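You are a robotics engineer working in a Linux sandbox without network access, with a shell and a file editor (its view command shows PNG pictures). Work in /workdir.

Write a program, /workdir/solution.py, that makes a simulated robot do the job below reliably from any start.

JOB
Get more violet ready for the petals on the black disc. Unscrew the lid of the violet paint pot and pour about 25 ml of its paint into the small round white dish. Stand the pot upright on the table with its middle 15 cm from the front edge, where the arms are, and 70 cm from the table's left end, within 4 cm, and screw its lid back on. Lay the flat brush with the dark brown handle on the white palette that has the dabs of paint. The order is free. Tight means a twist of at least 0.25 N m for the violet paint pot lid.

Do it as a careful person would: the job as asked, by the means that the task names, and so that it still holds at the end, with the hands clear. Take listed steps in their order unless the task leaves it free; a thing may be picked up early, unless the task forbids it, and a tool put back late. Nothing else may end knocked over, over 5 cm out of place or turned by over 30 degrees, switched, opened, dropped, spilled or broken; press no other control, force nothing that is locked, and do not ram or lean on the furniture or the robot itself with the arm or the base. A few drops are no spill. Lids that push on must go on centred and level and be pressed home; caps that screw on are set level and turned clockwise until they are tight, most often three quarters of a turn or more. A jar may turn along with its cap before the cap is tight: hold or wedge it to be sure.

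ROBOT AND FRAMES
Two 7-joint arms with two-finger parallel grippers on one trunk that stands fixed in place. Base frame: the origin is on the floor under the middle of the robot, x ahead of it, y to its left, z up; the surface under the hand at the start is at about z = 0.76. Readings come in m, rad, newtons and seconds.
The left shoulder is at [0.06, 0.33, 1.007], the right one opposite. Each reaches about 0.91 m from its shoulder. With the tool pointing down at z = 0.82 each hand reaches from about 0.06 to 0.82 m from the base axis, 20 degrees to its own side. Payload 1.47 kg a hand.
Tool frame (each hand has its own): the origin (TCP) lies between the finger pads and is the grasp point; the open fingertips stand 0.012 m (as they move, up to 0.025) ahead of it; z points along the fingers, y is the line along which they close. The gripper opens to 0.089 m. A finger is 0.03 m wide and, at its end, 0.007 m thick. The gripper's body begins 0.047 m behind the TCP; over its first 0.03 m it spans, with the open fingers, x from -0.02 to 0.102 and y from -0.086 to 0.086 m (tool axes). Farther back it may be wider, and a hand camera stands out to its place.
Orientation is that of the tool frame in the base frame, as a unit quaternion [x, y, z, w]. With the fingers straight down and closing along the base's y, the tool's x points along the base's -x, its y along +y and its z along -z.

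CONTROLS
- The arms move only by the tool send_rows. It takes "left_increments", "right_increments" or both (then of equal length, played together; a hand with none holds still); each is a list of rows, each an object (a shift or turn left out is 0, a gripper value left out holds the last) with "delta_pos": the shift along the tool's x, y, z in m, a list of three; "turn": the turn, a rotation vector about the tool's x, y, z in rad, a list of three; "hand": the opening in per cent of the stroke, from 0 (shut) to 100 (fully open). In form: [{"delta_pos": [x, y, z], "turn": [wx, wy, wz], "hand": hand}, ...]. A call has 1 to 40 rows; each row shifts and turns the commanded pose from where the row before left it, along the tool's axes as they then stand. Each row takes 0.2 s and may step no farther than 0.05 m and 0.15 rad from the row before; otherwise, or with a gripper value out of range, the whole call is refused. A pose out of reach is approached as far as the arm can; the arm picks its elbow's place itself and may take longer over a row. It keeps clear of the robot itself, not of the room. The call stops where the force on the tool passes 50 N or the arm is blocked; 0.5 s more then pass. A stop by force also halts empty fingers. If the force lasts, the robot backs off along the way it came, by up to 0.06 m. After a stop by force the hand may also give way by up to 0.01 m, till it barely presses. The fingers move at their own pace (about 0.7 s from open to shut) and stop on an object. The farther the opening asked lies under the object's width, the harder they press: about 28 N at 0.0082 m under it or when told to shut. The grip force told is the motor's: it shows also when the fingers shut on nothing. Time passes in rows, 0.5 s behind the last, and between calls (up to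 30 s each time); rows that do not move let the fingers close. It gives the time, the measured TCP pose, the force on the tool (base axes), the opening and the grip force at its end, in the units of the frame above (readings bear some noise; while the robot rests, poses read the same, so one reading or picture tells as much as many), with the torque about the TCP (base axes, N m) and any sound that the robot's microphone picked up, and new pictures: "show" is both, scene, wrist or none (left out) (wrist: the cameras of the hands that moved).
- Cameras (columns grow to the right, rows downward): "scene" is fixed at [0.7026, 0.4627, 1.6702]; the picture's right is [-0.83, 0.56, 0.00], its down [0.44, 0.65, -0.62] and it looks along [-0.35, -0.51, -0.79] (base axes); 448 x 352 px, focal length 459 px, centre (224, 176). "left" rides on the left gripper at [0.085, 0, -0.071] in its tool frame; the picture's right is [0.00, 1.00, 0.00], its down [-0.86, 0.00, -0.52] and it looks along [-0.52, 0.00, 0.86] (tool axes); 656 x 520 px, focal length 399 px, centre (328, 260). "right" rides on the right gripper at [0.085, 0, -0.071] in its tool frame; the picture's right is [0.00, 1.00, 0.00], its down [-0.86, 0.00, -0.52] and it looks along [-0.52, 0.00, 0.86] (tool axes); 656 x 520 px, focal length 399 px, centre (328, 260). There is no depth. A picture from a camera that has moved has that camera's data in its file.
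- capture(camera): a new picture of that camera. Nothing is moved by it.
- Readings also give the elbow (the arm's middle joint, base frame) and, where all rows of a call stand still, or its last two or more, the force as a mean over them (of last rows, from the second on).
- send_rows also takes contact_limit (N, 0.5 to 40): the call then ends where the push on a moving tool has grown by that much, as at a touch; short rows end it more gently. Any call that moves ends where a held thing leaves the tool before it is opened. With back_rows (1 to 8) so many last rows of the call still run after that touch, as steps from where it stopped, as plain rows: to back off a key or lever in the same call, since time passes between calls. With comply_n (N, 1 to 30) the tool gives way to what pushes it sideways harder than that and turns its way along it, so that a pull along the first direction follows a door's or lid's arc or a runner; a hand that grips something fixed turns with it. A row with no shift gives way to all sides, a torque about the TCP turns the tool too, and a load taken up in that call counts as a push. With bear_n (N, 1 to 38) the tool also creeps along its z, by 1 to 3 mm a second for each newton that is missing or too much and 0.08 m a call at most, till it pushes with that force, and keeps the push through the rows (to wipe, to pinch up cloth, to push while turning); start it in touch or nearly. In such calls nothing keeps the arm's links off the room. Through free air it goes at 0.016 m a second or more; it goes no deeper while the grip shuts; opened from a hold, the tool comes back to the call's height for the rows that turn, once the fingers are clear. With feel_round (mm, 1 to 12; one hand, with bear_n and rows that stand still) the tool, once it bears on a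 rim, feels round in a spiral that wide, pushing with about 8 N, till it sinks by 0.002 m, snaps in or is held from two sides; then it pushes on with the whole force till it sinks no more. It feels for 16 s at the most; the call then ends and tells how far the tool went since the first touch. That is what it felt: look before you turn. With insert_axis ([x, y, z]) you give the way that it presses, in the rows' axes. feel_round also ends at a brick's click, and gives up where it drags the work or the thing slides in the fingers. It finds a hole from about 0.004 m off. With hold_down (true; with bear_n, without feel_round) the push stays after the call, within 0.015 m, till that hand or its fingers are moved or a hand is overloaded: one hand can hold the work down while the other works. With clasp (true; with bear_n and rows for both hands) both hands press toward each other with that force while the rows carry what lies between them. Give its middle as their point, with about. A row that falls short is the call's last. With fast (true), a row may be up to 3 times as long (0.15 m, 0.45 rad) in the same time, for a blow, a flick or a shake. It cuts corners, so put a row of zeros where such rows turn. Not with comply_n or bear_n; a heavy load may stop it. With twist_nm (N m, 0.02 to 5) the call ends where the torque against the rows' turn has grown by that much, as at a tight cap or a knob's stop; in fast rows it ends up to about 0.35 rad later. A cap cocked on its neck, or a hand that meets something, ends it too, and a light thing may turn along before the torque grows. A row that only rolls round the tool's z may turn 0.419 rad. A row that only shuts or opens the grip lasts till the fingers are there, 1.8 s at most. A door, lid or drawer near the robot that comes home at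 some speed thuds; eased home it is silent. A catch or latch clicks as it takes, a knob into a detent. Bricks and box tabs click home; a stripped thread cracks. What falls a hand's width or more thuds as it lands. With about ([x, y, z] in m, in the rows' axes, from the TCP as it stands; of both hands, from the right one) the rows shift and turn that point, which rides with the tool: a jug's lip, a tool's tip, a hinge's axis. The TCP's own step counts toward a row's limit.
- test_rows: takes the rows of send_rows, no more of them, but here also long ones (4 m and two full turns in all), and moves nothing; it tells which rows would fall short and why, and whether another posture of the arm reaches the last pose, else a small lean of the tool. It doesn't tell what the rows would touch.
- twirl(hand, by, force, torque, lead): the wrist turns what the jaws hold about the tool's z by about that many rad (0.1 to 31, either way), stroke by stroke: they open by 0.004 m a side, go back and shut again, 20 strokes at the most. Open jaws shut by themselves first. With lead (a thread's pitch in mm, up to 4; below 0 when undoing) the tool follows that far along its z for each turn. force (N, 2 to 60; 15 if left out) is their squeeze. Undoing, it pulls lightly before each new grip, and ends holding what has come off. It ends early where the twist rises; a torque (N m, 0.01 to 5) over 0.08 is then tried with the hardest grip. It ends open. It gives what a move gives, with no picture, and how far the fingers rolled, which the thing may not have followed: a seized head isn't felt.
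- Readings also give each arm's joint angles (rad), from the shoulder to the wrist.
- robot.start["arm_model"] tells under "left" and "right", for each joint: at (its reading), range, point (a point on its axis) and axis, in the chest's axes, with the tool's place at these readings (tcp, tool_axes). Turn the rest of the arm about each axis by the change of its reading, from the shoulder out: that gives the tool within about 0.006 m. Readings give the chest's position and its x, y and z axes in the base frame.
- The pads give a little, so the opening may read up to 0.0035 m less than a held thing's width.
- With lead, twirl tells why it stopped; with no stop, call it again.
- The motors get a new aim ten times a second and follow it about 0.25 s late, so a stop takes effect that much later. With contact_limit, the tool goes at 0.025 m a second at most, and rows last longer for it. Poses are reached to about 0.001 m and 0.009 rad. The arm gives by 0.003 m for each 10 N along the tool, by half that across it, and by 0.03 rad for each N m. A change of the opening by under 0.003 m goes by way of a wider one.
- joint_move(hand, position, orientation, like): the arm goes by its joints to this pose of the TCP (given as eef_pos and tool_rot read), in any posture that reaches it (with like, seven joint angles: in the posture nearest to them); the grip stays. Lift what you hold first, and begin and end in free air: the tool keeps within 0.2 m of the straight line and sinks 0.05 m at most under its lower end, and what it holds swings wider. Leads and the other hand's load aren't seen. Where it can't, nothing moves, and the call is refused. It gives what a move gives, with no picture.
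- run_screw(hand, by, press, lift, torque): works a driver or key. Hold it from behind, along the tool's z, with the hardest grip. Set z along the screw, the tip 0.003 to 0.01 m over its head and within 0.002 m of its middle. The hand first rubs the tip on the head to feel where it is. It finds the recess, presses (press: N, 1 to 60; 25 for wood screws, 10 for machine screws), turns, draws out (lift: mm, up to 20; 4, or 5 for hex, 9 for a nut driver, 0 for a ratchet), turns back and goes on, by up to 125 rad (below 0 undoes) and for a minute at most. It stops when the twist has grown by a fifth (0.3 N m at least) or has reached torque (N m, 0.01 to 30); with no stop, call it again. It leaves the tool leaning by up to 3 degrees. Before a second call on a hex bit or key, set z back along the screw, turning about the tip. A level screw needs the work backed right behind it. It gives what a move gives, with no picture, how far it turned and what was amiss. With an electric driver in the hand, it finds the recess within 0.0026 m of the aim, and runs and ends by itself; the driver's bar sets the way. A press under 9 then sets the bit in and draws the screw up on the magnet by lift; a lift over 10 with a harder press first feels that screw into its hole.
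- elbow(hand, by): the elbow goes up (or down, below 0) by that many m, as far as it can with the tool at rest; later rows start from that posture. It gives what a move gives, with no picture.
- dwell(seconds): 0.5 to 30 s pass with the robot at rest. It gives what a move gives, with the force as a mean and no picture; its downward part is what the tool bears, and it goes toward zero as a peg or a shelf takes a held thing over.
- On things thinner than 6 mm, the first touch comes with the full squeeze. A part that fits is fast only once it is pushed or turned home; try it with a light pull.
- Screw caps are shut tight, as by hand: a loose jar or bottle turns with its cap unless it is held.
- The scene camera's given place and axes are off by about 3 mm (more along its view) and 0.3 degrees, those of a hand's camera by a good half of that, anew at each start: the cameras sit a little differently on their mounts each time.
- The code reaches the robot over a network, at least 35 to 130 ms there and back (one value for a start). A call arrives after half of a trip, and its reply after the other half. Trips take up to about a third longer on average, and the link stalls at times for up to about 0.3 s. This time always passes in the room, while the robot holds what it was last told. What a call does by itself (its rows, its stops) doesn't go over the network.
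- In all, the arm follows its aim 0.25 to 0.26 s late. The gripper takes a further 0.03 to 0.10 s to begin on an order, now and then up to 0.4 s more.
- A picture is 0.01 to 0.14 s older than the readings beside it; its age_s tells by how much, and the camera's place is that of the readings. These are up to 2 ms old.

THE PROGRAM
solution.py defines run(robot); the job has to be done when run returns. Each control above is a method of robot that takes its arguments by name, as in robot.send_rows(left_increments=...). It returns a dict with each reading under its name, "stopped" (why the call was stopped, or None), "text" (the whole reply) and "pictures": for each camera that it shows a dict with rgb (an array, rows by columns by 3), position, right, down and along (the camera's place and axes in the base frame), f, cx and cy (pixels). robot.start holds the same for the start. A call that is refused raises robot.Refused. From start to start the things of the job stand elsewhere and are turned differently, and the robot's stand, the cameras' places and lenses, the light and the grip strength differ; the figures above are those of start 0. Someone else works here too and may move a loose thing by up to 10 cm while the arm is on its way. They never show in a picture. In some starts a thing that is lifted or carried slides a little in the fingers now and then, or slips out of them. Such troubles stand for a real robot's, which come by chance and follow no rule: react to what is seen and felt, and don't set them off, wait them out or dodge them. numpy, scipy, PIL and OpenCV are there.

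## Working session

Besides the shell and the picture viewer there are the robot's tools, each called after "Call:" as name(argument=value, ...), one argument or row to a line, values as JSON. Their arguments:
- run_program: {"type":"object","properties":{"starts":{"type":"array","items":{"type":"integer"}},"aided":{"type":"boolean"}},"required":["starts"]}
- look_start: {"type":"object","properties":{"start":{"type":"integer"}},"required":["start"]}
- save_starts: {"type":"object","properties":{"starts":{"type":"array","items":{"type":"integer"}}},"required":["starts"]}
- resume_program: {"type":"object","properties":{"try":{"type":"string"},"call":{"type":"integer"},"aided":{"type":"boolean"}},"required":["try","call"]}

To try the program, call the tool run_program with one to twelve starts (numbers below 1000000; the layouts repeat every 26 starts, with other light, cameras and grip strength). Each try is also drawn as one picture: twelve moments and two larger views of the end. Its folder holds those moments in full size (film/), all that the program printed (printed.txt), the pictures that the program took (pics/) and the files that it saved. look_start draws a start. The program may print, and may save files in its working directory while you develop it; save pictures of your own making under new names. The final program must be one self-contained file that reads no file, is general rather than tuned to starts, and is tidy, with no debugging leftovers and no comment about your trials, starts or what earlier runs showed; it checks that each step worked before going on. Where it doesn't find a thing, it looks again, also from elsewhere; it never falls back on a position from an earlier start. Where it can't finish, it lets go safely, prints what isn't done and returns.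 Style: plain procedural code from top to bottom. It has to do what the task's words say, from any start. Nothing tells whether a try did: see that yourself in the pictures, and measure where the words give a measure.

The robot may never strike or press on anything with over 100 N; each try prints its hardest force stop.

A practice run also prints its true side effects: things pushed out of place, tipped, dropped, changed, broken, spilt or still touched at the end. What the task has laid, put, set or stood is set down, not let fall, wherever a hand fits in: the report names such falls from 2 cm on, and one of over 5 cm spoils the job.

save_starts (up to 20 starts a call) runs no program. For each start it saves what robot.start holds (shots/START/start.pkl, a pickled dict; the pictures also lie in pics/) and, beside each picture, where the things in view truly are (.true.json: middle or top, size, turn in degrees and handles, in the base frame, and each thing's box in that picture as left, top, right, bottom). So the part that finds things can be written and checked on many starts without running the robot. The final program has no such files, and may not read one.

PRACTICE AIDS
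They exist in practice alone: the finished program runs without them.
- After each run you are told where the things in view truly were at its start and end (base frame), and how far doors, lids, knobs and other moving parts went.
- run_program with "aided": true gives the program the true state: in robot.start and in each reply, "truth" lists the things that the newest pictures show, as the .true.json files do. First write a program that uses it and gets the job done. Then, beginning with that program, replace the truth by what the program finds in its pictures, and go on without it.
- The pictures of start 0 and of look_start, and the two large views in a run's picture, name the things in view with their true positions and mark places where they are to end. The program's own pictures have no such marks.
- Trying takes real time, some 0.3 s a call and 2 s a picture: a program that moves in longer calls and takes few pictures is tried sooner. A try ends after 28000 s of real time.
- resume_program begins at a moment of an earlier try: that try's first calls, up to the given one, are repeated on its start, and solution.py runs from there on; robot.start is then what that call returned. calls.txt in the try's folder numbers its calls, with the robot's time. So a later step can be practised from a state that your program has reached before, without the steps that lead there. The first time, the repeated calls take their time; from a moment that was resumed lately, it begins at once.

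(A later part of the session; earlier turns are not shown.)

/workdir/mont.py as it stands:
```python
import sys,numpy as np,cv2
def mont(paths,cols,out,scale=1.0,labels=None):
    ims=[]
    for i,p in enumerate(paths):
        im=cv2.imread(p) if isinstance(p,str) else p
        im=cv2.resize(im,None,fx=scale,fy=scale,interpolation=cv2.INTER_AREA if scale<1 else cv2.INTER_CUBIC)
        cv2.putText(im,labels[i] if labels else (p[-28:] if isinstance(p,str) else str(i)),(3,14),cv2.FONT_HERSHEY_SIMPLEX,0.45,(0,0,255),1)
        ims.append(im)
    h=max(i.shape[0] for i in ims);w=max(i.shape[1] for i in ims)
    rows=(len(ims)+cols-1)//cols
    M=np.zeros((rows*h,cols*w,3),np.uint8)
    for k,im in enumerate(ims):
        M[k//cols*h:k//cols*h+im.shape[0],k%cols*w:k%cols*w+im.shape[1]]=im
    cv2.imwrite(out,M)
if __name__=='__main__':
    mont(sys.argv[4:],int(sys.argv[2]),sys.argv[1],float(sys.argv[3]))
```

```bash
cd /workdir; cat v/fuzz.txt | tail; ls runs/029_start105 runs/029_start105/pics | head -100; cat runs/029_start105/printed.txt; md5sum solution.py
```

```text
1498
runs/029_start105:
calls.txt
film
film.png
pics
printed.txt
solution.py

runs/029_start105/pics:
000_left.json
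000_left.png
000_right.json
000_right.png
000_scene.json
000_scene.png
002_left.json
002_left.png
003_right.json
003_right.png
006_left.json
006_left.png
008_left.json
008_left.png
009_right.json
009_right.png
012_right.json
012_right.png
024_right.json
024_right.png
035_right.json
035_right.png
041_left.json
041_left.png
043_left.json
043_left.png
047_left.json
047_left.png
050_left.json
050_left.png
057_left.json
057_left.png
073_left.json
073_left.png
081_left.json
081_left.png
089_left.json
089_left.png
097_left.json
097_left.png
104_left.json
104_left.png
106_left.json
106_left.png
113_left.json
113_left.png
134_left.json
134_left.png
145_left.json
145_left.png
147_left.json
147_left.png
149_left.json
149_left.png
151_left.json
151_left.png
153_left.json
153_left.png
156_left.json
156_left.png
158_left.json
158_left.png
160_left.json
160_left.png
162_left.json
162_left.png
164_left.json
164_left.png
166_left.json
166_left.png
169_left.json
169_left.png
171_left.json
171_left.png
173_left.json
173_left.png
175_left.json
175_left.png
177_left.json
177_left.png
179_left.json
179_left.png
182_left.json
182_left.png
184_left.json
184_left.png
186_left.json
186_left.png
190_right.json
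190_right.png
Not done (shut pot): the lid would not come off
Not done (stand pot): the pot is not to be seen upright
f57a5e51003f33cbe6310d8572e2b492  solution.py
```

```bash
cd /workdir; cat p_head.py p_move.py
```

```text
"""Pour violet paint into the dish, stand and close the pot, and lay the brown brush on the palette."""
import re
from itertools import combinations

import cv2
import numpy as np
from scipy.ndimage import gaussian_filter1d, map_coordinates
from scipy.optimize import least_squares
from scipy.spatial.transform import Rotation

TABLE_Z = 0.76
POT_HEIGHT = 0.0735            # foot to the top of the shut lid
POT_RADIUS = 0.025
LID_HEIGHT = 0.0135
LID_RADIUS = 0.0215
NECK_RADIUS = 0.0187
TOP_Z = {'pot': TABLE_Z + POT_HEIGHT, 'lid': TABLE_Z + LID_HEIGHT}
DISH_RIM_Z = 0.788
DISH_RADIUS = 0.0425
PALETTE_SIZE = (0.26, 0.182)
PALETTE_RIM_Z = 0.771
BRUSH_Z = 0.765
PAINT_ML = 25.0
FULL_DEPTH = 0.01495           # from the dish's rim down to the level of that much paint
FULL_RADIUS = 0.035            # the dish's inner radius at that level
WALL_FLARE = 0.36
PUDDLE_Z = 0.768
PUDDLE_THICKNESS = 0.0055
DRY_TILT, FIRST_TILT = 35.0, 60.0      # degrees: well short of pouring, and a first small helping
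ML_PER_DEGREE = 1.9
RUN_ON_ML = 0.5                # what tipping again brings even at the same angle
FROM_FRONT, FROM_LEFT = 0.15, 0.70
TWIST = 0.45                   # N m, well over what counts as tight

SHOULDER = {'left': np.array([0.06, 0.33]), 'right': np.array([0.06, -0.33])}
SIDE = {'left': 1, 'right': -1}
UP = np.array([0.0, 0.0, 1.0])
TIP = 0.0245                   # fingertips ahead of the TCP
OVER_LID = 0.0045              # TCP over the lid's top when gripping the pot by it
OVER_NECK = 0.075              # how far over its place on the pot the lid waits
OVER_FOOT = 0.026              # TCP over the pot's foot when gripping its body
LIP = np.array([-0.044, 0.0, 0.019])   # the pouring lip in the frame of the hand that holds the body
HANDOVER_Z = 0.965
HANDOVER_AREA = (0.38, 0.05), (0.52, 0.28)
TURNING_AREA = 0.43, 0.25      # no farther out than this has the left hand room to tip things over
FACING = 180                   # azimuth of the left hand over the pot and the lid
LOW_PITCH = 68                 # pitch of the left hand on a thing that it is to tip over by a quarter turn
# Poses: TCP x, y, z, then the tool's azimuth and pitch in degrees.
FIRST_VIEWS = [{'left': (0.33, 0.62, 1.15, 80, 100), 'right': (0.34, -0.15, 1.15, 0, 108)},
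               {'left': (0.42, 0.70, 1.10, 70, 100)},
               {'left': (0.34, 0.20, 1.15, 0, 108), 'right': (0.58, -0.16, 1.10, 0, 100)}]
MORE_VIEWS = {'front edge': [(0.34, 0.10, 1.20, 10, 108), (0.30, 0.16, 1.08, -5, 108)],
              'left end': [(0.42, 0.74, 1.12, 85, 108), (0.30, 0.58, 1.22, 75, 92)]}
PARK = {'left': (0.34, 0.42, 1.10, 150, 90), 'right': (0.40, -0.30, 1.08, 180, 90)}
BENT = [0.8, -0.3, -0.1, 1.9, 0.0, 1.5]       # the first six joints of an arm at ease
WAITING = (0.46, -0.14, 0.93, 90, 0)
ASIDE = (0.50, -0.32, 1.00, 90, 0)
# Spots of the table that each hand looks at when it searches.
SEARCH = {'left': [(0.38, 0.20), (0.38, -0.05), (0.60, 0.12), (0.36, 0.42), (0.60, 0.38), (0.36, -0.20)],
          'right': [(0.60, -0.15), (0.38, -0.12), (0.62, 0.08), (0.52, -0.40), (0.38, 0.10)]}

latest = {}                    # the newest readings


class NotDone(Exception):
    """A step that could not be finished."""


# ---------------------------------------------------------------- moving


def note(reply):
    latest.update(reply)
    return reply


def turn(vector):
    return Rotation.from_rotvec(vector).as_matrix()


def tool(azimuth, pitch=90.0):
    """Tool axes with the fingers pitched down toward this azimuth (degrees) and closing level."""
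    azimuth, pitch = np.radians([azimuth, pitch])
    z = np.array([np.cos(azimuth) * np.cos(pitch), np.sin(azimuth) * np.cos(pitch), -np.sin(pitch)])
    y = np.array([-np.sin(azimuth), np.cos(azimuth), 0.0])
    return np.column_stack([np.cross(y, z), y, z])


def stance(view):
    return np.array(view[:3], float), tool(*view[3:])


def pose(hand):
    return np.array(latest[hand + '_eef_pos'], float), Rotation.from_quat(latest[hand + '_tool_rot']).as_matrix()


def width(hand):
    return latest[hand + '_gripper_width']


def bearing(hand, place):
    return np.degrees(np.arctan2(*(place[:2] - SHOULDER[hand])[::-1]))


def azimuth_of(axes):
    return np.degrees(np.arctan2(-axes[0, 1], axes[1, 1]))


def wrapped(degrees):
    return (degrees + 180) % 360 - 180


def wrist_angle(hand, place, azimuth):
    """About where the last joint stands, in degrees, with the tool pointing down; its range ends near +-175."""
    return wrapped(SIDE[hand] * (azimuth - bearing(hand, place)) - 180)


def between(first, second, share):
    spin = Rotation.from_matrix(first[1].T @ second[1]).as_rotvec()
    return first[0] + share * (second[0] - first[0]), first[1] @ turn(share * spin)


def follow(robot, paths, speed=0.24, spin=0.72, opening=None, rest=2, **options):
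    """Take each named hand through its list of poses, easing in and out. Gives why it fell short, or None."""
    paths = {hand: [pose(hand)] + list(path) for hand, path in paths.items()}
    times = {}
    for hand, path in paths.items():
        legs = [max(np.linalg.norm(b[0] - a[0]) / speed, Rotation.from_matrix(a[1].T @ b[1]).magnitude() / spin, 1e-6)
                for a, b in zip(path, path[1:])]
        times[hand] = np.r_[0, np.cumsum(legs)]
    count = int(np.ceil(1.5 * max(t[-1] for t in times.values()) / 0.2))
    shares = np.linspace(0, 1, count + 1)
    rows = {}
    for hand, path in paths.items():
        at = np.interp(shares ** 2 * (3 - 2 * shares) * times[hand][-1], times[hand], np.arange(len(path)))
        leg = np.minimum(at.astype(int), len(path) - 2)
        poses = [between(path[k], path[k + 1], share - k) for k, share in zip(leg, at)]
        rows[hand] = [{'delta_pos': (a[1].T @ (b[0] - a[0])).tolist(),
                       'turn': Rotation.from_matrix(a[1].T @ b[1]).as_rotvec().tolist()}
                      for a, b in zip(poses, poses[1:])] + [{} for _ in range(rest)]
        if opening is not None:
            rows[hand][0]['hand'] = opening
    for first in range(0, count + rest, 40):
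        reply = note(robot.send_rows(**{hand + '_increments': rows[hand][first:first + 40] for hand in rows}, **options))
        if reply['stopped']:
            return reply['stopped']
    short = any(np.linalg.norm(pose(hand)[0] - path[-1][0]) > 0.015 for hand, path in paths.items())
    return 'out of reach' if short else None


def move(robot, hand, place, axes=None, **options):
    return follow(robot, {hand: [(np.array(place, float), pose(hand)[1] if axes is None else axes)]}, **options)


def shift(robot, hand, by, **options):
    return move(robot, hand, pose(hand)[0] + by, **options)


def way_to(hand, place, axes):
    """Poses to a downward goal, turning round whichever way keeps the wrist inside its range."""
    start = pose(hand)
    yaw = wrapped(azimuth_of(axes) - azimuth_of(start[1]))
    wrist = np.degrees(latest[hand + '_joint angles'][6])
    wrist += SIDE[hand] * (yaw - wrapped(bearing(hand, place) - bearing(hand, start[0])))
    if abs(wrist) > 180:
        yaw -= SIDE[hand] * np.sign(wrist) * 360
    unturned = place, turn(-np.radians(yaw) * UP) @ axes
    path = [(share, *between(start, unturned, share)) for share in np.linspace(0, 1, 9)[1:]]
    return [(at, turn(share * np.radians(yaw) * UP) @ leaning) for share, at, leaning in path]


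def rise(robot, hand, z):
    """Lift the hand to this height; from far out also draw it in, as the arm reaches less far higher up."""
    here = pose(hand)[0]
    out = here[:2] - SHOULDER[hand]
    inward = 0.7 * (z - here[2]) * out * (np.linalg.norm(out) > 0.65)
    move(robot, hand, np.r_[here[:2] - inward, z], rest=0)


def bend_elbow(robot, hand):
    """Bring in, by its joints, an arm whose elbow has gone straight and which rows no longer move."""
    here = pose(hand)[0]
    place = [*(here[:2] + 0.25 * (SHOULDER[hand] - here[:2])), max(here[2], 1.02)]
    note(robot.joint_move(hand=hand, position=[float(v) for v in place], orientation=latest[hand + '_tool_rot'],
                          like=BENT + [latest[hand + '_joint angles'][6]]))


def travel(robot, hand, place, axes, clear=0.92, **options):
    """Go to a downward pose, over the things on the table where it lies far off. Gives why it fell short, or None."""
    place = np.array(place, float)
    for _ in range(2):
        here = pose(hand)[0]
        far = np.linalg.norm(place[:2] - here[:2]) > 0.03
        if far and here[2] < clear - 0.01:
            rise(robot, hand, clear)
        path = way_to(hand, place + max(clear - place[2], 0) * far * UP, axes)
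        stopped = follow(robot, {hand: path + [(place, axes)]}, **options)
        if not stopped or latest[hand + '_joint angles'][3] > 0.2:
            break
        bend_elbow(robot, hand)
    return stopped


def touch(robot, hand, place, limit):
    """Creep to place; True if something was met on the way."""
    return move(robot, hand, place, speed=0.025, rest=0, contact_limit=limit) is not None


def lower(robot, hand, z, limit):
    """Creep straight down till something is met, to this height at the most."""
    touch(robot, hand, np.r_[pose(hand)[0][:2], z], limit)


def grip(robot, hand, opening):
    note(robot.send_rows(**{hand + '_increments': [{'hand': opening}]}))
    return width(hand)


def look(robot, hand):
    pic = dict(robot.capture(camera=hand)['pictures'][hand])
    pic.update(position=np.array(pic['position'], float), opening=width(hand))
    return pic


def overlook(robot, hand, spot, azimuth=None):
    """A picture from well above this spot of the table, or as near to it as the arm reaches."""
    out = np.asarray(spot) - SHOULDER[hand]
    spot = SHOULDER[hand] + out * min(1.0, 0.64 / np.linalg.norm(out))
    azimuth = bearing(hand, spot) + 150 * SIDE[hand] if azimuth is None else azimuth
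    travel(robot, hand, np.r_[spot + 0.05 * heading(np.radians(azimuth)), 1.09], tool(azimuth, 106), rest=1)
    return look(robot, hand)


def search(robot, hand, finder, name, last_seen=None):
    """Look for a thing from above one spot after another, twice over."""
    for spot in SEARCH[hand] * 2:
        found = finder(overlook(robot, hand, spot))
        if found:
            return found
    if last_seen:
        return last_seen
    raise NotDone(f'the {name} is not to be seen')


def park(robot, hand):
    travel(robot, hand, *stance(PARK[hand]), rest=1)


def dwell(robot, seconds):
    note(robot.dwell(seconds=seconds))
```

```bash
cd /workdir; cat p_job.py
```

```text
# ---------------------------------------------------------------- the table


def table_edge(pic, name):
    return find_edge(pic, 0, -1, 0.45, 0.05, 0.25) if name == 'front edge' else find_edge(pic, 1, 1, 0.5, 0.42, 0.16)


def agreed(sights):
    """The mean of the two sights of an edge that agree best, or None where no two do."""
    pairs = [(abs(a[0] - b[0]), a, b) for a, b in combinations(filter(None, sights), 2)]
    return tuple(np.mean(min(pairs)[1:], axis=0)) if pairs and min(pairs)[0] < 0.015 else None


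def survey(robot):
    """The first sight of each thing (None where there was none), and all sights of the table's edges."""
    pics = []
    for views in FIRST_VIEWS:
        follow(robot, {hand: [stance(view)] for hand, view in views.items()}, opening=100, rest=1)
        pics += [look(robot, hand) for hand in views]
    known = {'sights': {name: [table_edge(pic, name) for pic in pics] for name in MORE_VIEWS}}
    finders = {'dish': find_dish, 'palette': find_palette, 'brush': find_brush,
               'pot': lambda pic: find_violet(pic, TOP_Z['pot'])}
    pics = [pic for pic in pics if pic['position'][1] < 0.4]
    for name, finder in finders.items():
        known[name] = max(filter(None, map(finder, pics)), key=lambda found: found[0], default=None)
    return known


def find_edges(robot, known):
    """Settle where the table's edges run, from more views where no two agree yet."""
    for name, sights in known['sights'].items():
        for view in MORE_VIEWS[name]:
            if not agreed(sights):
                travel(robot, 'left', *stance(view), rest=1)
                sights.append(table_edge(look(robot, 'left'), name))
        if not agreed(sights):
            raise NotDone(f"the table's {name} is not to be made out")
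        known[name] = agreed(sights)


def standing_place(known):
    """The place on the table that the job names for the pot, eased away from the dish where that is close."""
    (front, slope), y = known['front edge'], known['left end'][0] - FROM_LEFT
    spot = np.array([front + slope * (y - 0.05) + FROM_FRONT, y])
    if known['dish']:
        gap = spot - known['dish'][1]
        spot += gap / np.linalg.norm(gap) * np.clip(DISH_RADIUS + POT_RADIUS + 0.012 - np.linalg.norm(gap), 0, 0.028)
    return spot


# ---------------------------------------------------------------- the brush


def reaching(place, along):
    """Axes of the right hand closing across this direction, leaning out as far as the reach needs."""
    azimuth = np.degrees(np.arctan2(along[1], along[0]))
    azimuth = min((azimuth, azimuth + 180), key=lambda a: abs(wrist_angle('right', place, a) + 30))
    out = place[:2] - SHOULDER['right']
    lean = np.arcsin(np.clip((np.linalg.norm(out) - 0.71) / 0.26, 0, 0.6))
    return turn(lean * np.array([out[1], -out[0], 0]) / np.linalg.norm(out)) @ tool(azimuth)


def holds_brush():
    return 0.004 < width('right') < 0.014


def draw_nearer(robot, place, axes):
    """With shut fingers, rake the brush in from where the hand leans too far across it to pinch it."""
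    outward = np.sign(axes[2, 1]) * axes[:, 1] * [1, 1, 0]
    place = place + 0.022 * outward
    move(robot, 'right', place + 0.025 * UP, reaching(place[:2], axes[:, 0]), speed=0.1, opening=0, rest=3)
    touch(robot, 'right', place - 0.008 * UP, 2.5)
    shift(robot, 'right', 0.001 * UP, rest=1)
    touch(robot, 'right', pose('right')[0] - 0.04 * outward, 4)
    shift(robot, 'right', 0.01 * outward + 0.04 * UP, speed=0.1, rest=0)


def pick_brush(robot, known):
    """Close the right hand on the brush and lift it. Gives its head's direction in the tool frame, or None."""
    for _ in range(8):
        _, middle, head = known['brush']
        axes = reaching(middle, head)
        place = np.r_[middle, BRUSH_Z] - (TIP - 0.002) * axes[:, 2]
        travel(robot, 'right', place + 0.045 * UP, axes, clear=0.88, opening=28, rest=3)
        known['brush'] = brush = find_brush(look(robot, 'right'), middle)
        if brush is None:
            return None
        off = brush[1] - middle
        if abs(off @ head) < 0.02 and abs(off @ [-head[1], head[0]]) < 0.008 and abs(head @ brush[2]) > 0.995:
            place[:2] += off
            if abs(axes[2, 1]) < 0.18:
                break
            draw_nearer(robot, place, axes)
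    else:
        return None
    move(robot, 'right', place + 0.018 * UP, speed=0.1)
    for opening in (16, 0):
        lower(robot, 'right', place[2] - 0.008, 2)
        grip(robot, 'right', opening)
    if holds_brush():
        shift(robot, 'right', 0.07 * UP, speed=0.12)
    return axes.T @ np.r_[head, 0] if holds_brush() else None


def put_brush(robot, known, head):
    """Lay the held brush along the palette, beside the dabs, where the palette is last seen."""
    for _ in range(3):
        _, middle, along, aside = before = known['palette']
        azimuth = azimuth_of(reaching(middle, along))
        nearer = aside * np.sign(aside @ (SHOULDER['right'] - middle))
        pic = overlook(robot, 'right', middle + 0.16 * nearer, azimuth)
        if not holds_brush():
            return
        known['palette'] = now = find_palette(pic, middle) or search(robot, 'right', find_palette, 'palette', before)
        if np.linalg.norm(now[1] - middle) < 0.02 and abs(now[2] @ along) > 0.98:
            break
    _, middle, along, aside = known['palette']
    axes = reaching(middle, along)
    pointing = axes @ head
    axes = Rotation.align_vectors([pointing * [1, 1, 0]], [pointing])[0].as_matrix() @ axes
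    place = np.r_[middle + 0.016 * aside - 0.008 * pointing[:2], BRUSH_Z + 0.004] - (TIP - 0.002) * axes[:, 2]
    travel(robot, 'right', place + 0.025 * UP, axes, clear=0.88, speed=0.2)
    if holds_brush():
        lower(robot, 'right', place[2] - 0.008, 2.5)
        shift(robot, 'right', 0.0008 * UP, rest=1)


def lies_on(brush, palette):
    _, middle, along, aside = palette
    ends = np.array([brush[1] - 0.077 * brush[2], brush[1] + 0.097 * brush[2]]) - middle
    return (np.abs(ends @ along).max() < PALETTE_SIZE[0] / 2 - 0.005
            and np.abs(ends @ aside).max() < PALETTE_SIZE[1] / 2 - 0.02)


def view_palette(robot, known):
    """Look anew at the palette and for the brush."""
    known['brush'] = None
    if known['palette']:
        middle = known['palette'][1]
        pic = overlook(robot, 'right', middle)
        known['palette'], known['brush'] = find_palette(pic, middle), find_brush(pic)


def lay_brush(robot, known):
    """See to it that the brush lies on the palette."""
    for _ in range(6):
        known['palette'] = known['palette'] or search(robot, 'right', find_palette, 'palette')
        known['brush'] = known['brush'] or search(robot, 'right', find_brush, 'brush')
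        if lies_on(known['brush'], known['palette']):
            return
        head = pick_brush(robot, known)
        if head is not None:
            put_brush(robot, known, head)
        grip(robot, 'right', 28)
        shift(robot, 'right', max(0.86 - pose('right')[0][2], 0) * UP, speed=0.15, rest=0)
        grip(robot, 'right', 100)
        if head is not None:
            view_palette(robot, known)
    raise NotDone('the brush would not stay on the palette')


# ---------------------------------------------------------------- the pot and its lid on the table


def holds_lid():
    return 0.039 < width('left') < 0.047


def holds_top():
    return 0.033 < width('left') < 0.054


def holds_body():
    return 0.044 < width('right') < 0.054


def held_lid(pic, expected):
    """Middle of the lid's top in the left tool's frame, as seen between the fingers or else as expected."""
    place, axes = pose('left')
    top = find_lid_top(pic, place - OVER_LID * UP, 0.012, np.arange(-0.018, 0.007, 0.002))
    return expected if top is None else axes.T @ (top - place)


def quarter_turn(robot, hold, spot, height):
    """Tip over what the left hand holds at hold (tool frame) and set it down at spot, its middle at this height."""
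    middle, axes = np.r_[spot, TABLE_Z + height], tool(90, LOW_PITCH + 90)
    shift(robot, 'left', 0.03 * UP, speed=0.1, rest=0)
    travel(robot, 'left', middle + 0.035 * UP - tool(90, LOW_PITCH) @ hold, tool(90, LOW_PITCH), speed=0.15, clear=0.87, rest=0)
    move(robot, 'left', middle + 0.025 * UP - axes @ hold, axes, spin=0.6)
    if holds_top():
        touch(robot, 'left', middle - 0.008 * UP - axes @ hold, 2)
        shift(robot, 'left', 0.0008 * UP, rest=1)
    return holds_top()


def leave(robot):
    """Open the leaning left hand and take it up and away from what it has set down."""
    grip(robot, 'left', 75)
    place, axes = pose('left')
    place = place - 0.04 * axes[:, 2] + 0.04 * UP
    follow(robot, {'left': [(place, axes), (place + 0.06 * UP, tool(azimuth_of(axes)))]}, speed=0.15, rest=0)


def turn_lid_over(robot, known):
    """Bring the lid from its back onto its edge, and with a new grip from there onto its rim."""
    first, second = np.array([0.005, 0.0, 0.022]), np.array([-0.005, 0.0, 0.018])
    axes, spot = tool(90, LOW_PITCH), np.minimum(known['home'], TURNING_AREA)
    place = np.r_[known['lid'][1], TABLE_Z + LID_HEIGHT / 2] - axes @ first
    travel(robot, 'left', place + 0.025 * UP, axes, opening=66, rest=3)
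    touch(robot, 'left', place - 0.01 * UP, 2.5)
    shift(robot, 'left', 0.003 * UP, rest=1)
    grip(robot, 'left', 0)
    if holds_lid() and quarter_turn(robot, first, spot, LID_RADIUS):
        known['lid'] = 1.0, spot
        grip(robot, 'left', 58)
        middle = np.r_[spot, TABLE_Z + LID_RADIUS]
        swing = [tool(90, LOW_PITCH + pitch) for pitch in range(90, -1, -15)]
        follow(robot, {'left': [(middle - axes @ second, axes) for axes in swing]}, speed=0.1, spin=0.6, rest=3)
        grip(robot, 'left', 0)
        if holds_lid():
            quarter_turn(robot, second, spot, LID_HEIGHT / 2)
    leave(robot)


def raise_pot(robot, known):
    """Look from straight above whether the pot lies on its side, and if so stand it up."""
    travel(robot, 'left', np.r_[known['pot'][1] - [0.06, 0], 0.97], tool(FACING, 106))
    lying = find_lying_pot(look(robot, 'left'))
    if lying is None:
        return
    _, middle, to_lid = lying
    azimuth = np.degrees(np.arctan2(-to_lid[1], -to_lid[0]))
    wrist = wrist_angle('left', middle, azimuth)
    hold, axes = np.array([0.0, 0.0, 0.008]), tool(azimuth + np.clip(wrist, -155, 155) - wrist, LOW_PITCH)
    place, spot = np.r_[middle, TABLE_Z + POT_RADIUS] - axes @ hold, np.minimum(known.get('home', middle), TURNING_AREA)
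    known['pot'] = 1.0, middle
    if not travel(robot, 'left', place + 0.05 * UP, axes, opening=100) and not touch(robot, 'left', place, 5):
        grip(robot, 'left', 0)
        if holds_top() and quarter_turn(robot, hold, spot, POT_HEIGHT / 2):
            known['pot'] = 1.0, spot
    leave(robot)


def sight(robot, known, name):
    """With the open left hand over the pot or the loose lid, set right way up, the middle of its top."""
    def finder(pic):
        return find_violet(pic, TOP_Z[name], known['dish']) or (find_lying_pot(pic) if name == 'pot' else None)

    for _ in range(10):
        known[name] = known[name] or search(robot, 'left', finder, name)
        top = np.r_[known[name][1], TOP_Z[name]]
        if np.linalg.norm(pose('right')[0][:2] - top[:2]) < 0.2:
            move(robot, 'right', *stance(ASIDE), speed=0.18, spin=0.4, rest=0)
        travel(robot, 'left', top + 0.09 * UP, tool(FACING), clear=0.86, opening=100)
        pic = look(robot, 'left')
        known[name] = finder(pic)
        if known[name] is None:
            known[name] = finder(overlook(robot, 'left', top[:2]))
        elif np.linalg.norm(known[name][1] - top[:2]) < 0.025:
            seen = find_lid_top(pic, np.r_[known[name][1], top[2]], 0.012)
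            if name == 'lid' and is_hollow(pic, known[name][1]):
                turn_lid_over(robot, known)
            elif seen is not None:
                known.setdefault('home', seen[:2])
                return seen
            elif name == 'pot':
                raise_pot(robot, known)
    raise NotDone(f'the {name} is not to be seen upright')


def take(robot, known, name):
    """Close the left hand on the lid, be it on the standing pot or loose on the table."""
    for _ in range(5):
        top = sight(robot, known, name)
        move(robot, 'left', top + 0.04 * UP, speed=0.15, opening=100 if name == 'pot' else 66, rest=3)
        top = find_lid_top(look(robot, 'left'), top, 0.008)
        if top is None:
            continue
        met = touch(robot, 'left', top + (OVER_LID if name == 'pot' else 0.003) * UP, 3.5)
        if name == 'lid' and met and pose('left')[0][2] < top[2] + 0.017:
            met = shift(robot, 'left', 0.003 * UP, rest=1)
        if not met:
            grip(robot, 'left', 0)
            if holds_lid():
                return
            grip(robot, 'left', 66)
        shift(robot, 'left', 0.05 * UP, speed=0.1)
    raise NotDone(f'the {name} could not be gripped')


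def put_down(robot, known, name, spot):
    """Set the pot or the lid that hangs in the left hand on the table at spot."""
    place = np.r_[spot, max(TOP_Z[name] + OVER_LID, TABLE_Z + TIP)]
    axes = pose('left')[1] if np.linalg.norm(pose('left')[0][:2] - spot) < 0.03 else tool(FACING)
    travel(robot, 'left', place + 0.025 * UP, tool(azimuth_of(axes)), speed=0.15, clear=place[2] + 0.07)
    if holds_top():
        touch(robot, 'left', place - 0.012 * UP, 3)
    known[name] = 1.0, pose('left')[0][:2]
    grip(robot, 'left', 75)
    shift(robot, 'left', 0.07 * UP, speed=0.12, rest=0)


def stand_pot(robot, known):
    """See to it that the pot stands at its place."""
    goal = standing_place(known) if 'front edge' in known and 'left end' in known else None
    if holds_top():
        put_down(robot, known, 'pot', known['home'] if goal is None else goal)
    if goal is None:
        raise NotDone('its place is not known')
    for _ in range(5):
        if np.linalg.norm(sight(robot, known, 'pot')[:2] - goal) < 0.011:
            return
        take(robot, known, 'pot')
        put_down(robot, known, 'pot', goal)
    raise NotDone('the pot does not stay at its place')


# ---------------------------------------------------------------- the pot between the hands


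def hand_over(robot, known):
    """Lift the pot by its lid and take its body in the right hand."""
    travel(robot, 'right', (0.42, -0.18, 1.05), tool(90), opening=100, rest=0)
    move(robot, 'right', *stance(WAITING), rest=0)
    for _ in range(4):
        take(robot, known, 'pot')
        stood, seat = pose('left')[0][:2], held_lid(look(robot, 'left'), np.array([0, 0, OVER_LID]))
        path = np.r_[stood, 0.9], np.r_[np.clip(stood, *HANDOVER_AREA), HANDOVER_Z]
        follow(robot, {'left': [(place, tool(FACING)) for place in path]}, speed=0.12, rest=3)
        if not holds_lid():
            continue
        place = pose('left')[0] + tool(FACING) @ (held_lid(look(robot, 'left'), seat) - seat)
        body = place - (OVER_LID + POT_HEIGHT - OVER_FOOT) * UP
        move(robot, 'right', body + [0, -0.06, 0], tool(90, 0), rest=3)
        if holds_lid() and not touch(robot, 'right', body, 5):
            grip(robot, 'right', 0)
            if holds_body():
                place[:2] = pose('right')[0][0], pose('left')[0][1]
                grip(robot, 'left', 70)
                move(robot, 'left', place, tool(FACING), speed=0.05, rest=3)
                known['lid place'], known['holding'] = pose('left')[0], pose('right')
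                known['seat'] = held_lid(look(robot, 'left'), seat)
                return
        withdraw(robot)
        if holds_lid():
            put_down(robot, known, 'pot', stood)
    raise NotDone('the pot could not be passed from hand to hand')


def withdraw(robot):
    """Open the right hand and draw it back, level, from the pot."""
    grip(robot, 'right', 100)
    follow(robot, {'right': [(pose('right')[0] - [0, 0.07, 0], tool(90, 0)), stance(WAITING)]}, speed=0.18, rest=0)


def present(robot, known):
    """With the left hand above it, bring the upright pot back to where it was unscrewed. True if both got there."""
    if travel(robot, 'left', known['lid place'] + OVER_NECK * UP, tool(FACING), speed=0.15, clear=1.02):
        return False
    place, axes = known['holding']
    return not follow(robot, {'right': [(place - [0, 0.07, 0], axes), (place, axes)]}, speed=0.15, spin=0.4, rest=3)


def twirl(robot, **options):
    """Turn the lid. Gives how far the fingers rolled and why they stopped."""
    reply = note(robot.twirl(hand='left', **options))
    rolled = re.search(r'fingers rolled: (-?[\d.]+)', reply['text'])
    return abs(float(rolled.group(1))) if rolled else 0.0, reply['stopped'] or ''


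def unscrew(robot, known):
    """Undo the lid till it comes off its thread."""
    for force in (40, 55, 60):
        if 'come off' in twirl(robot, by=-12, force=force, lead=-3)[1]:
            return
        grip(robot, 'left', 72)
        move(robot, 'left', known['lid place'], speed=0.05, rest=3)
    raise NotDone('the lid would not come off')


def clear_neck(robot, known):
    """Lift the loose lid off the neck, feeling for it there if it has slipped from the fingers."""
    for _ in range(4):
        if not holds_lid():
            grip(robot, 'left', 100)
            move(robot, 'left', known['lid place'] + 0.011 * UP, speed=0.05, rest=3)
            grip(robot, 'left', 0)
        bare = not holds_lid()
        if bare:
            grip(robot, 'left', 72)
        move(robot, 'left', known['lid place'] + 0.06 * UP, speed=0.1, rest=0)
        if bare or holds_lid():
            return
    raise NotDone('the lid could not be lifted off the neck')


def lay_lid_aside(robot, known):
    """Lift the lid off, take the open pot out of the way and set the lid down where the pot stood."""
    clear_neck(robot, known)
    move(robot, 'right', *stance(WAITING), speed=0.18, spin=0.4, rest=0)
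    known['lid'] = 1.0, known['home']
    if holds_lid():
        put_down(robot, known, 'lid', known['home'])


def open_pot(robot, known):
    unscrew(robot, known)
    lay_lid_aside(robot, known)


def seat_lid(robot, known):
    """Set the held lid over the neck, as the camera sees the two, and feel it into place. True if it is still held."""
    pic, axes = look(robot, 'left'), tool(FACING)
    expected = known['lid place'] + axes @ known['seat'] - LID_HEIGHT * UP
    collar = find_collar(pic, expected)
    if collar is not None:
        # Along x the right hand's fingers keep the pot in place.
        known['lid place'][1] += collar[1] - expected[1]
    held = held_lid(pic, known['seat'] + [0, 0, TIP - LID_HEIGHT - OVER_LID])
    place = known['lid place'] - axes @ (held - known['seat'])
    follow(robot, {'left': [(place + height * UP, axes) for height in (0.03, 0.016)]}, speed=0.08, rest=3)
    if holds_lid():
        note(robot.send_rows(left_increments=[{}, {}, {}], bear_n=8, feel_round=6))
    return holds_lid()


def tighten(robot):
    """Turn the seated lid on. True if it went well down its thread and then took the full twist."""
    rolled, why = 0.0, ''
    while not why and rolled < 20:
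        more, why = twirl(robot, by=12, force=30, torque=TWIST, lead=3)
        rolled += max(more, 1.0)
    return 'torque asked' in why and rolled > 3.0


def shut_pot(robot, known):
    """Fetch the lid, set it on the neck and turn it till it is tight."""
    for _ in range(5):
        park(robot, 'left')
        move(robot, 'right', *stance(WAITING), speed=0.18, spin=0.4, rest=0)
        take(robot, known, 'lid')
        if not present(robot, known):
            continue
        if seat_lid(robot, known):
            if tighten(robot):
                return
            unscrew(robot, known)
        lay_lid_aside(robot, known)
    raise NotDone('the lid would not screw tight')


def hand_back(robot, known):
    """Take the pot by its top in the left hand again and let it go with the right one."""
    for _ in range(3):
        grip(robot, 'left', 72)
        if np.linalg.norm(pose('right')[0] - known['holding'][0]) > 0.02 and not present(robot, known):
            continue
        travel(robot, 'left', known['lid place'], tool(FACING), speed=0.05, rest=3)
        off = tool(FACING) @ (held_lid(look(robot, 'left'), known['seat']) - known['seat'])
        shift(robot, 'left', off, speed=0.05, rest=3)
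        grip(robot, 'left', 0)
        if holds_top() or not holds_body():
            withdraw(robot)
            return
    raise NotDone('the left hand gets no hold on the pot, which stays in the right one')


# ---------------------------------------------------------------- pouring


def pour_azimuth(dish):
    """The way the pot tips: to the left, or more toward the robot where the arm would be cramped."""
    for azimuth in range(90, 150, 10):
        if np.linalg.norm(dish - 0.148 * heading(np.radians(azimuth)) - SHOULDER['right']) > 0.35:
            return azimuth
    return 150


def pouring(dish, tilt):
    """Pose of the right hand with the lip over the dish and the pot tilted by so many degrees."""
    azimuth = pour_azimuth(dish)
    height = np.interp(tilt, [0, 25, 45, 55, 70, 90], [0.185, 0.125, 0.062, 0.046, 0.032, 0.024])
    axes = tool(azimuth, tilt)
    return np.r_[dish + 0.002 * heading(np.radians(azimuth)), DISH_RIM_Z + height] - axes @ LIP, axes


def tip(robot, dish, start, end, spin):
    tilts = np.linspace(start, end, 2 + int(abs(end - start) / 4))
    follow(robot, {'right': [pouring(dish, tilt) for tilt in tilts[1:]]}, speed=0.1, spin=spin, rest=0)


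def poise(robot, known):
    """Bring the left camera beside the dish and the pot over it, short of pouring."""
    for _ in range(5):
        park(robot, 'left')
        if not known['dish']:
            move(robot, 'right', *stance(ASIDE), speed=0.15, spin=0.4)
            known['dish'] = search(robot, 'left', find_dish, 'dish')
            park(robot, 'left')
        dish = known['dish'][1]
        follow(robot, {'right': [pouring(dish, 5), pouring(dish, DRY_TILT)]}, speed=0.15, spin=0.4, rest=0)
        travel(robot, 'left', np.r_[dish + [0, 0.08], 0.975], tool(-90, 80), clear=1.02, opening=100, rest=3)
        known['dish'] = find_dish(look(robot, 'left'), dish)
        if known['dish'] and np.linalg.norm(known['dish'][1] - dish) < 0.008:
            return
    raise NotDone('the dish does not stay in sight')


def gauge(robot, known):
    """Millilitres in the dish, read once the paint has settled."""
    poured = None
    for _ in range(4):
        pic, dish = look(robot, 'left'), known['dish'][1]
        known['dish'] = find_dish(pic, dish)
        if not known['dish'] or np.linalg.norm(known['dish'][1] - dish) > 0.008:
            poise(robot, known)
            continue
        poured, settled = paint_in_dish(pic, known['dish'][1])
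        if settled or poured < 16:
            break
        dwell(robot, 2)
    if poured is None:
        raise NotDone('the paint in the dish could not be gauged')
    return poured


def pour(robot, known):
    """Tip the pot a little farther each time, till the dish holds enough."""
    poise(robot, known)
    steepest = FIRST_TILT
    for _ in range(8):
        if not holds_body():
            raise NotDone('the open pot has left the hand')
        dish = known['dish'][1]
        tip(robot, dish, DRY_TILT, steepest - 9, 0.45)
        tip(robot, dish, steepest - 9, steepest, 0.17)
        dwell(robot, 5.5)
        tip(robot, dish, steepest, steepest - 12, 0.5)
        dwell(robot, 1.5)
        tip(robot, dish, steepest - 12, DRY_TILT, 0.45)
        poured = gauge(robot, known)
        if poured > PAINT_ML - 2 or steepest >= 85:
            break
        steepest += min((PAINT_ML - RUN_ON_ML - poured) / ML_PER_DEGREE, 6.5)
    park(robot, 'left')
    tip(robot, known['dish'][1], DRY_TILT, 0, 0.5)
    if abs(poured - PAINT_ML) > 4:
        raise NotDone(f'the dish holds about {poured:.0f} ml')


# ---------------------------------------------------------------- the whole job


def attempt(step, robot, known):
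    """Run a step; where it cannot be finished, say so. True if it was."""
    try:
        step(robot, known)
    except (NotDone, robot.Refused) as why:
        print(f'Not done ({step.__name__.replace("_", " ")}): {why}')
        return False
    return True


def run(robot):
    note(robot.start)
    known = survey(robot)
    attempt(find_edges, robot, known)
    attempt(lay_brush, robot, known)
    in_hand = attempt(hand_over, robot, known)
    if in_hand and attempt(open_pot, robot, known):
        attempt(pour, robot, known)
        attempt(shut_pot, robot, known)
    else:
        print('Not done (pour): the pot was not opened')
    if in_hand and not attempt(hand_back, robot, known):
        print('Not done (stand pot): the pot could not be set down')
        return
    attempt(stand_pot, robot, known)
    park(robot, 'left')
    move(robot, 'right', (0.42, -0.18, 1.05), tool(90), rest=0)
    view_palette(robot, known)
    attempt(lay_brush, robot, known)
```

```bash
cd /workdir; cat runs/029_start105/calls.txt | cut -c1-220 | tail -110; ls runs/029_start105/film
```

```text
50 143.7 s send_rows
51 144.7 s send_rows
52 146.3 s send_rows
53 147.5 s send_rows
54 154.7 s send_rows
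55 158.9 s send_rows
56 164.9 s send_rows
57 165.0 s capture
58 166.7 s send_rows
59 168.7 s send_rows
60 174.8 s dwell
61 176.2 s send_rows
62 178.3 s dwell
63 179.7 s send_rows
64 179.8 s capture
65 181.9 s send_rows
66 184.0 s send_rows
67 190.1 s dwell
68 191.4 s send_rows
69 193.5 s dwell
70 195.3 s send_rows
71 195.4 s capture
72 197.8 s send_rows
73 200.0 s send_rows
74 206.1 s dwell
75 207.5 s send_rows
76 209.6 s dwell
77 211.6 s send_rows
78 211.7 s capture
79 217.1 s send_rows
80 219.7 s send_rows
81 220.7 s send_rows
82 222.7 s send_rows
83 225.9 s send_rows
84 225.9 s capture
85 227.8 s send_rows
86 227.9 s capture
87 231.1 s send_rows
88 232.1 s send_rows
89 233.8 s send_rows
90 237.4 s send_rows
91 242.2 s send_rows
92 242.3 s capture
93 246.0 s send_rows
94 264.0 s send_rows
95 296.1 s twirl
96 312.5 s twirl
97 313.7 s send_rows
98 315.3 s send_rows
99 351.1 s twirl
100 352.1 s send_rows
101 353.6 s send_rows
102 393.5 s twirl
103 394.5 s send_rows
104 396.1 s send_rows
105 396.9 s send_rows
106 399.9 s send_rows
107 400.0 s capture
108 401.9 s send_rows
109 403.6 s send_rows
110 404.8 s send_rows
111 408.4 s send_rows
112 411.4 s send_rows
113 413.9 s send_rows
114 414.9 s send_rows
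115 416.5 s send_rows
116 417.7 s send_rows
117 417.8 s capture
118 421.7 s send_rows
119 421.8 s capture
120 425.5 s send_rows
121 425.6 s capture
122 429.7 s send_rows
123 429.8 s capture
124 433.8 s send_rows
125 433.8 s capture
126 438.0 s send_rows
127 438.1 s capture
128 442.0 s send_rows
129 442.1 s capture
130 446.2 s send_rows
131 446.4 s capture
132 450.2 s send_rows
133 450.3 s capture
134 454.6 s send_rows
135 454.6 s capture
136 458.5 s send_rows
137 458.6 s capture
138 462.8 s send_rows
139 462.9 s capture
140 466.9 s send_rows
141 467.0 s capture
142 471.1 s send_rows
143 471.2 s capture
144 475.1 s send_rows
145 475.2 s capture
146 479.1 s send_rows
147 479.2 s capture
148 483.1 s send_rows
149 483.3 s capture
150 487.4 s send_rows
151 487.5 s capture
152 491.4 s send_rows
153 491.5 s capture
154 495.6 s send_rows
155 495.7 s capture
156 498.3 s send_rows
157 502.4 s send_rows
158 508.1 s send_rows
159 508.2 s capture
00_0s.png
01_34s.png
02_52s.png
03_80s.png
04_98s.png
05_155s.png
06_175s.png
07_217s.png
08_264s.png
09_351s.png
10_438s.png
11_508s.png
```

View /workdir/runs/029_start105/film.png

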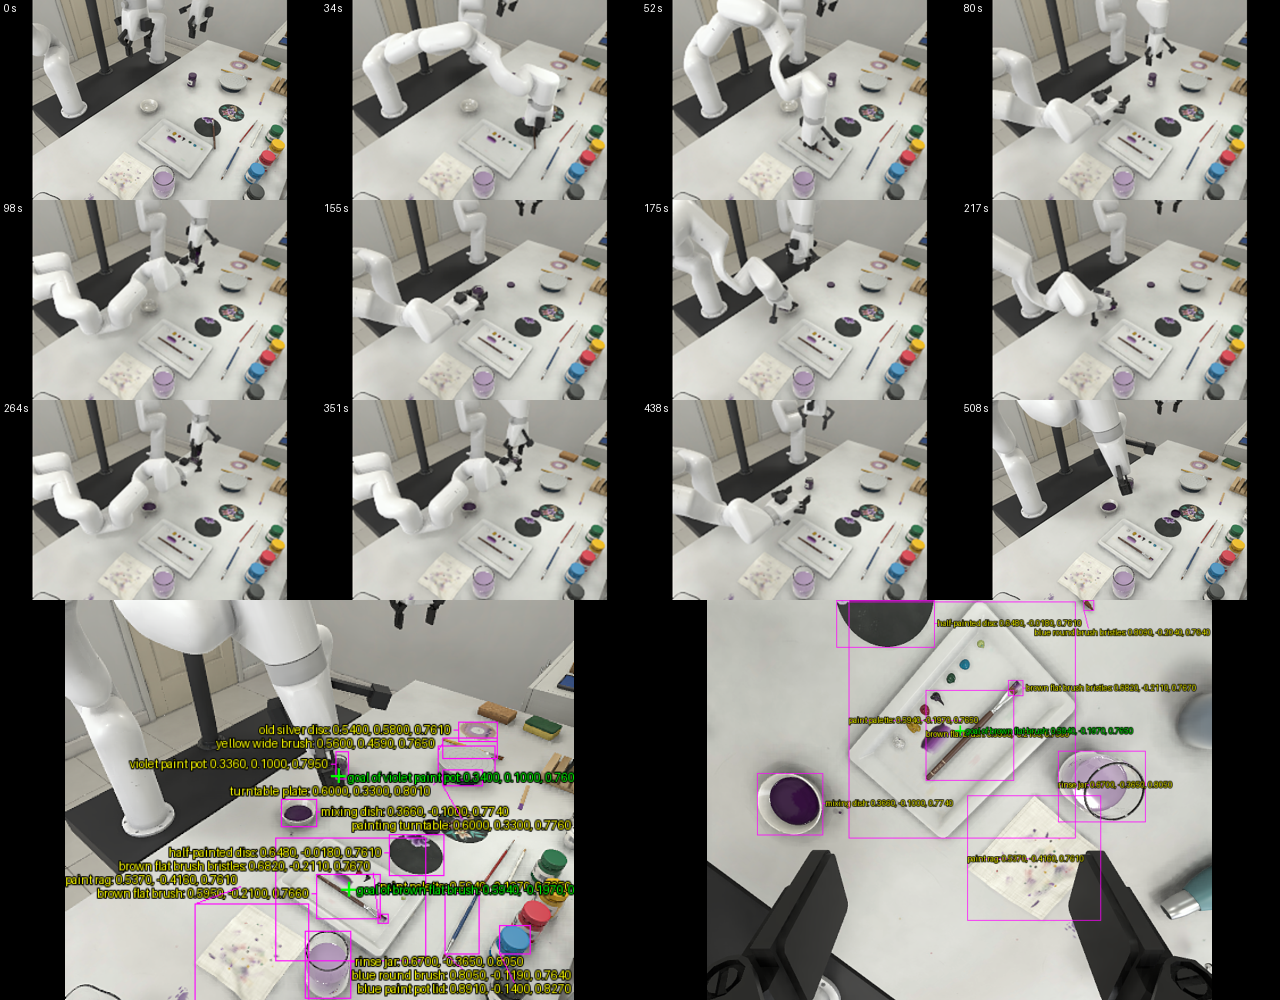

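```bash
cd /workdir; python3 mont.py v/a.png 2 1.0 runs/029_start105/pics/106_left.png runs/029_start105/pics/113_left.png runs/029_start105/pics/134_left.png runs/029_start105/pics/145_left.png; cat p_dev.py; cat p_exp.py; ls runs/029_start105/pics | grep png | tr '\n' ' '
```

```text
import time as _t, builtins as _b
_LOG=open('log.txt','w',buffering=1); _T0=_t.time()
def print(*a): _b.print(*a,file=_LOG)
def _short(v):
    if isinstance(v,np.ndarray): return np.array2string(np.round(v,4),separator=' ').replace('\n','')
    if isinstance(v,(tuple,list)): return '('+' '.join(map(_short,v))+')'
    return '%.4f'%v if isinstance(v,(float,np.floating)) else str(v)
def _wrap(name):
    f=globals()[name]
    def g(*a,**k):
        r=f(*a,**k); print(f"  {name} ->",_short(r)[:150]); return r
    globals()[name]=g
for _n in ('find_dish','find_violet','find_palette','find_brush','find_lid_top','agreed','find_collar','held_lid','is_hollow','find_lying_pot','paint_in_dish','twirl','standing_place'): _wrap(_n)
class _Spy:
    def __init__(s,r): s._r=r; s.start=r.start; s.Refused=r.Refused; s.n=0
    def __getattr__(s,name):
        def call(**k):
            import sys
            fr=sys._getframe(1); st=[]
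            while fr and len(st)<4: st.append(fr.f_code.co_name); fr=fr.f_back
            st=[x for x in st if x not in('follow','move','g','run','<module>')][:2]
            r=getattr(s._r,name)(**k); s.n+=1
            if name=='capture': print(f"#{s.n} pic {k['camera']}"); return r
            hs=[h for h in ('left','right') if h+'_increments' in k or k.get('hand')==h]
            o=' '.join(f"{h[0].upper()}{r[h+'_eef_pos']} az{azimuth_of(Rotation.from_quat(r[h+'_tool_rot']).as_matrix()):.0f} q4 {r[h+'_joint angles'][3]:.2f} q7 {r[h+'_joint angles'][6]:.2f} w{r[h+'_gripper_width']} F{np.linalg.norm(r[h+'_wrist_force']):.0f}" for h in hs)
            ex=[l[:110] for l in r['text'].split('\n') if not l.startswith(('t:','left_','right_','chest','left joints','right joints','fingers','strokes'))]
            print(f"#{s.n} [{r['t']:.0f}|{_t.time()-_T0:.0f}] {'<'.join(st)} {o}",*(['!!']+ex if ex else [])); return r
        return call
_run=run
def run(robot): _run(_Spy(robot))


_survey, _aside = survey, lay_lid_aside
_rng = None
def _off(known, name):
    if known.get(name):
        for _ in range(50):
            d = 0.095 * heading(_rng.uniform(0, 2 * np.pi)); p = known[name][1] + d
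            if name != 'dish' or (0.24 < p[0] < 0.56): break
        known[name] = (known[name][0], p, *known[name][2:]); print('OFFSET', name, d)
def survey(robot):
    global _rng
    _rng = np.random.default_rng(int(robot.start['pictures']['scene']['rgb'].sum()))
    known = _survey(robot)
    for name in ('brush', 'palette', 'pot', 'dish'): _off(known, name)
    return known
def lay_lid_aside(robot, known):
    _aside(robot, known); _off(known, 'lid')
000_left.png 000_right.png 000_scene.png 002_left.png 003_right.png 006_left.png 008_left.png 009_right.png 012_right.png 024_right.png 035_right.png 041_left.png 043_left.png 047_left.png 050_left.png 057_left.png 073_left.png 081_left.png 089_left.png 097_left.png 104_left.png 106_left.png 113_left.png 134_left.png 145_left.png 147_left.png 149_left.png 151_left.png 153_left.png 156_left.png 158_left.png 160_left.png 162_left.png 164_left.png 166_left.png 169_left.png 171_left.png 173_left.png 175_left.png 177_left.png 179_left.png 182_left.png 184_left.png 186_left.png 190_right.png 
```

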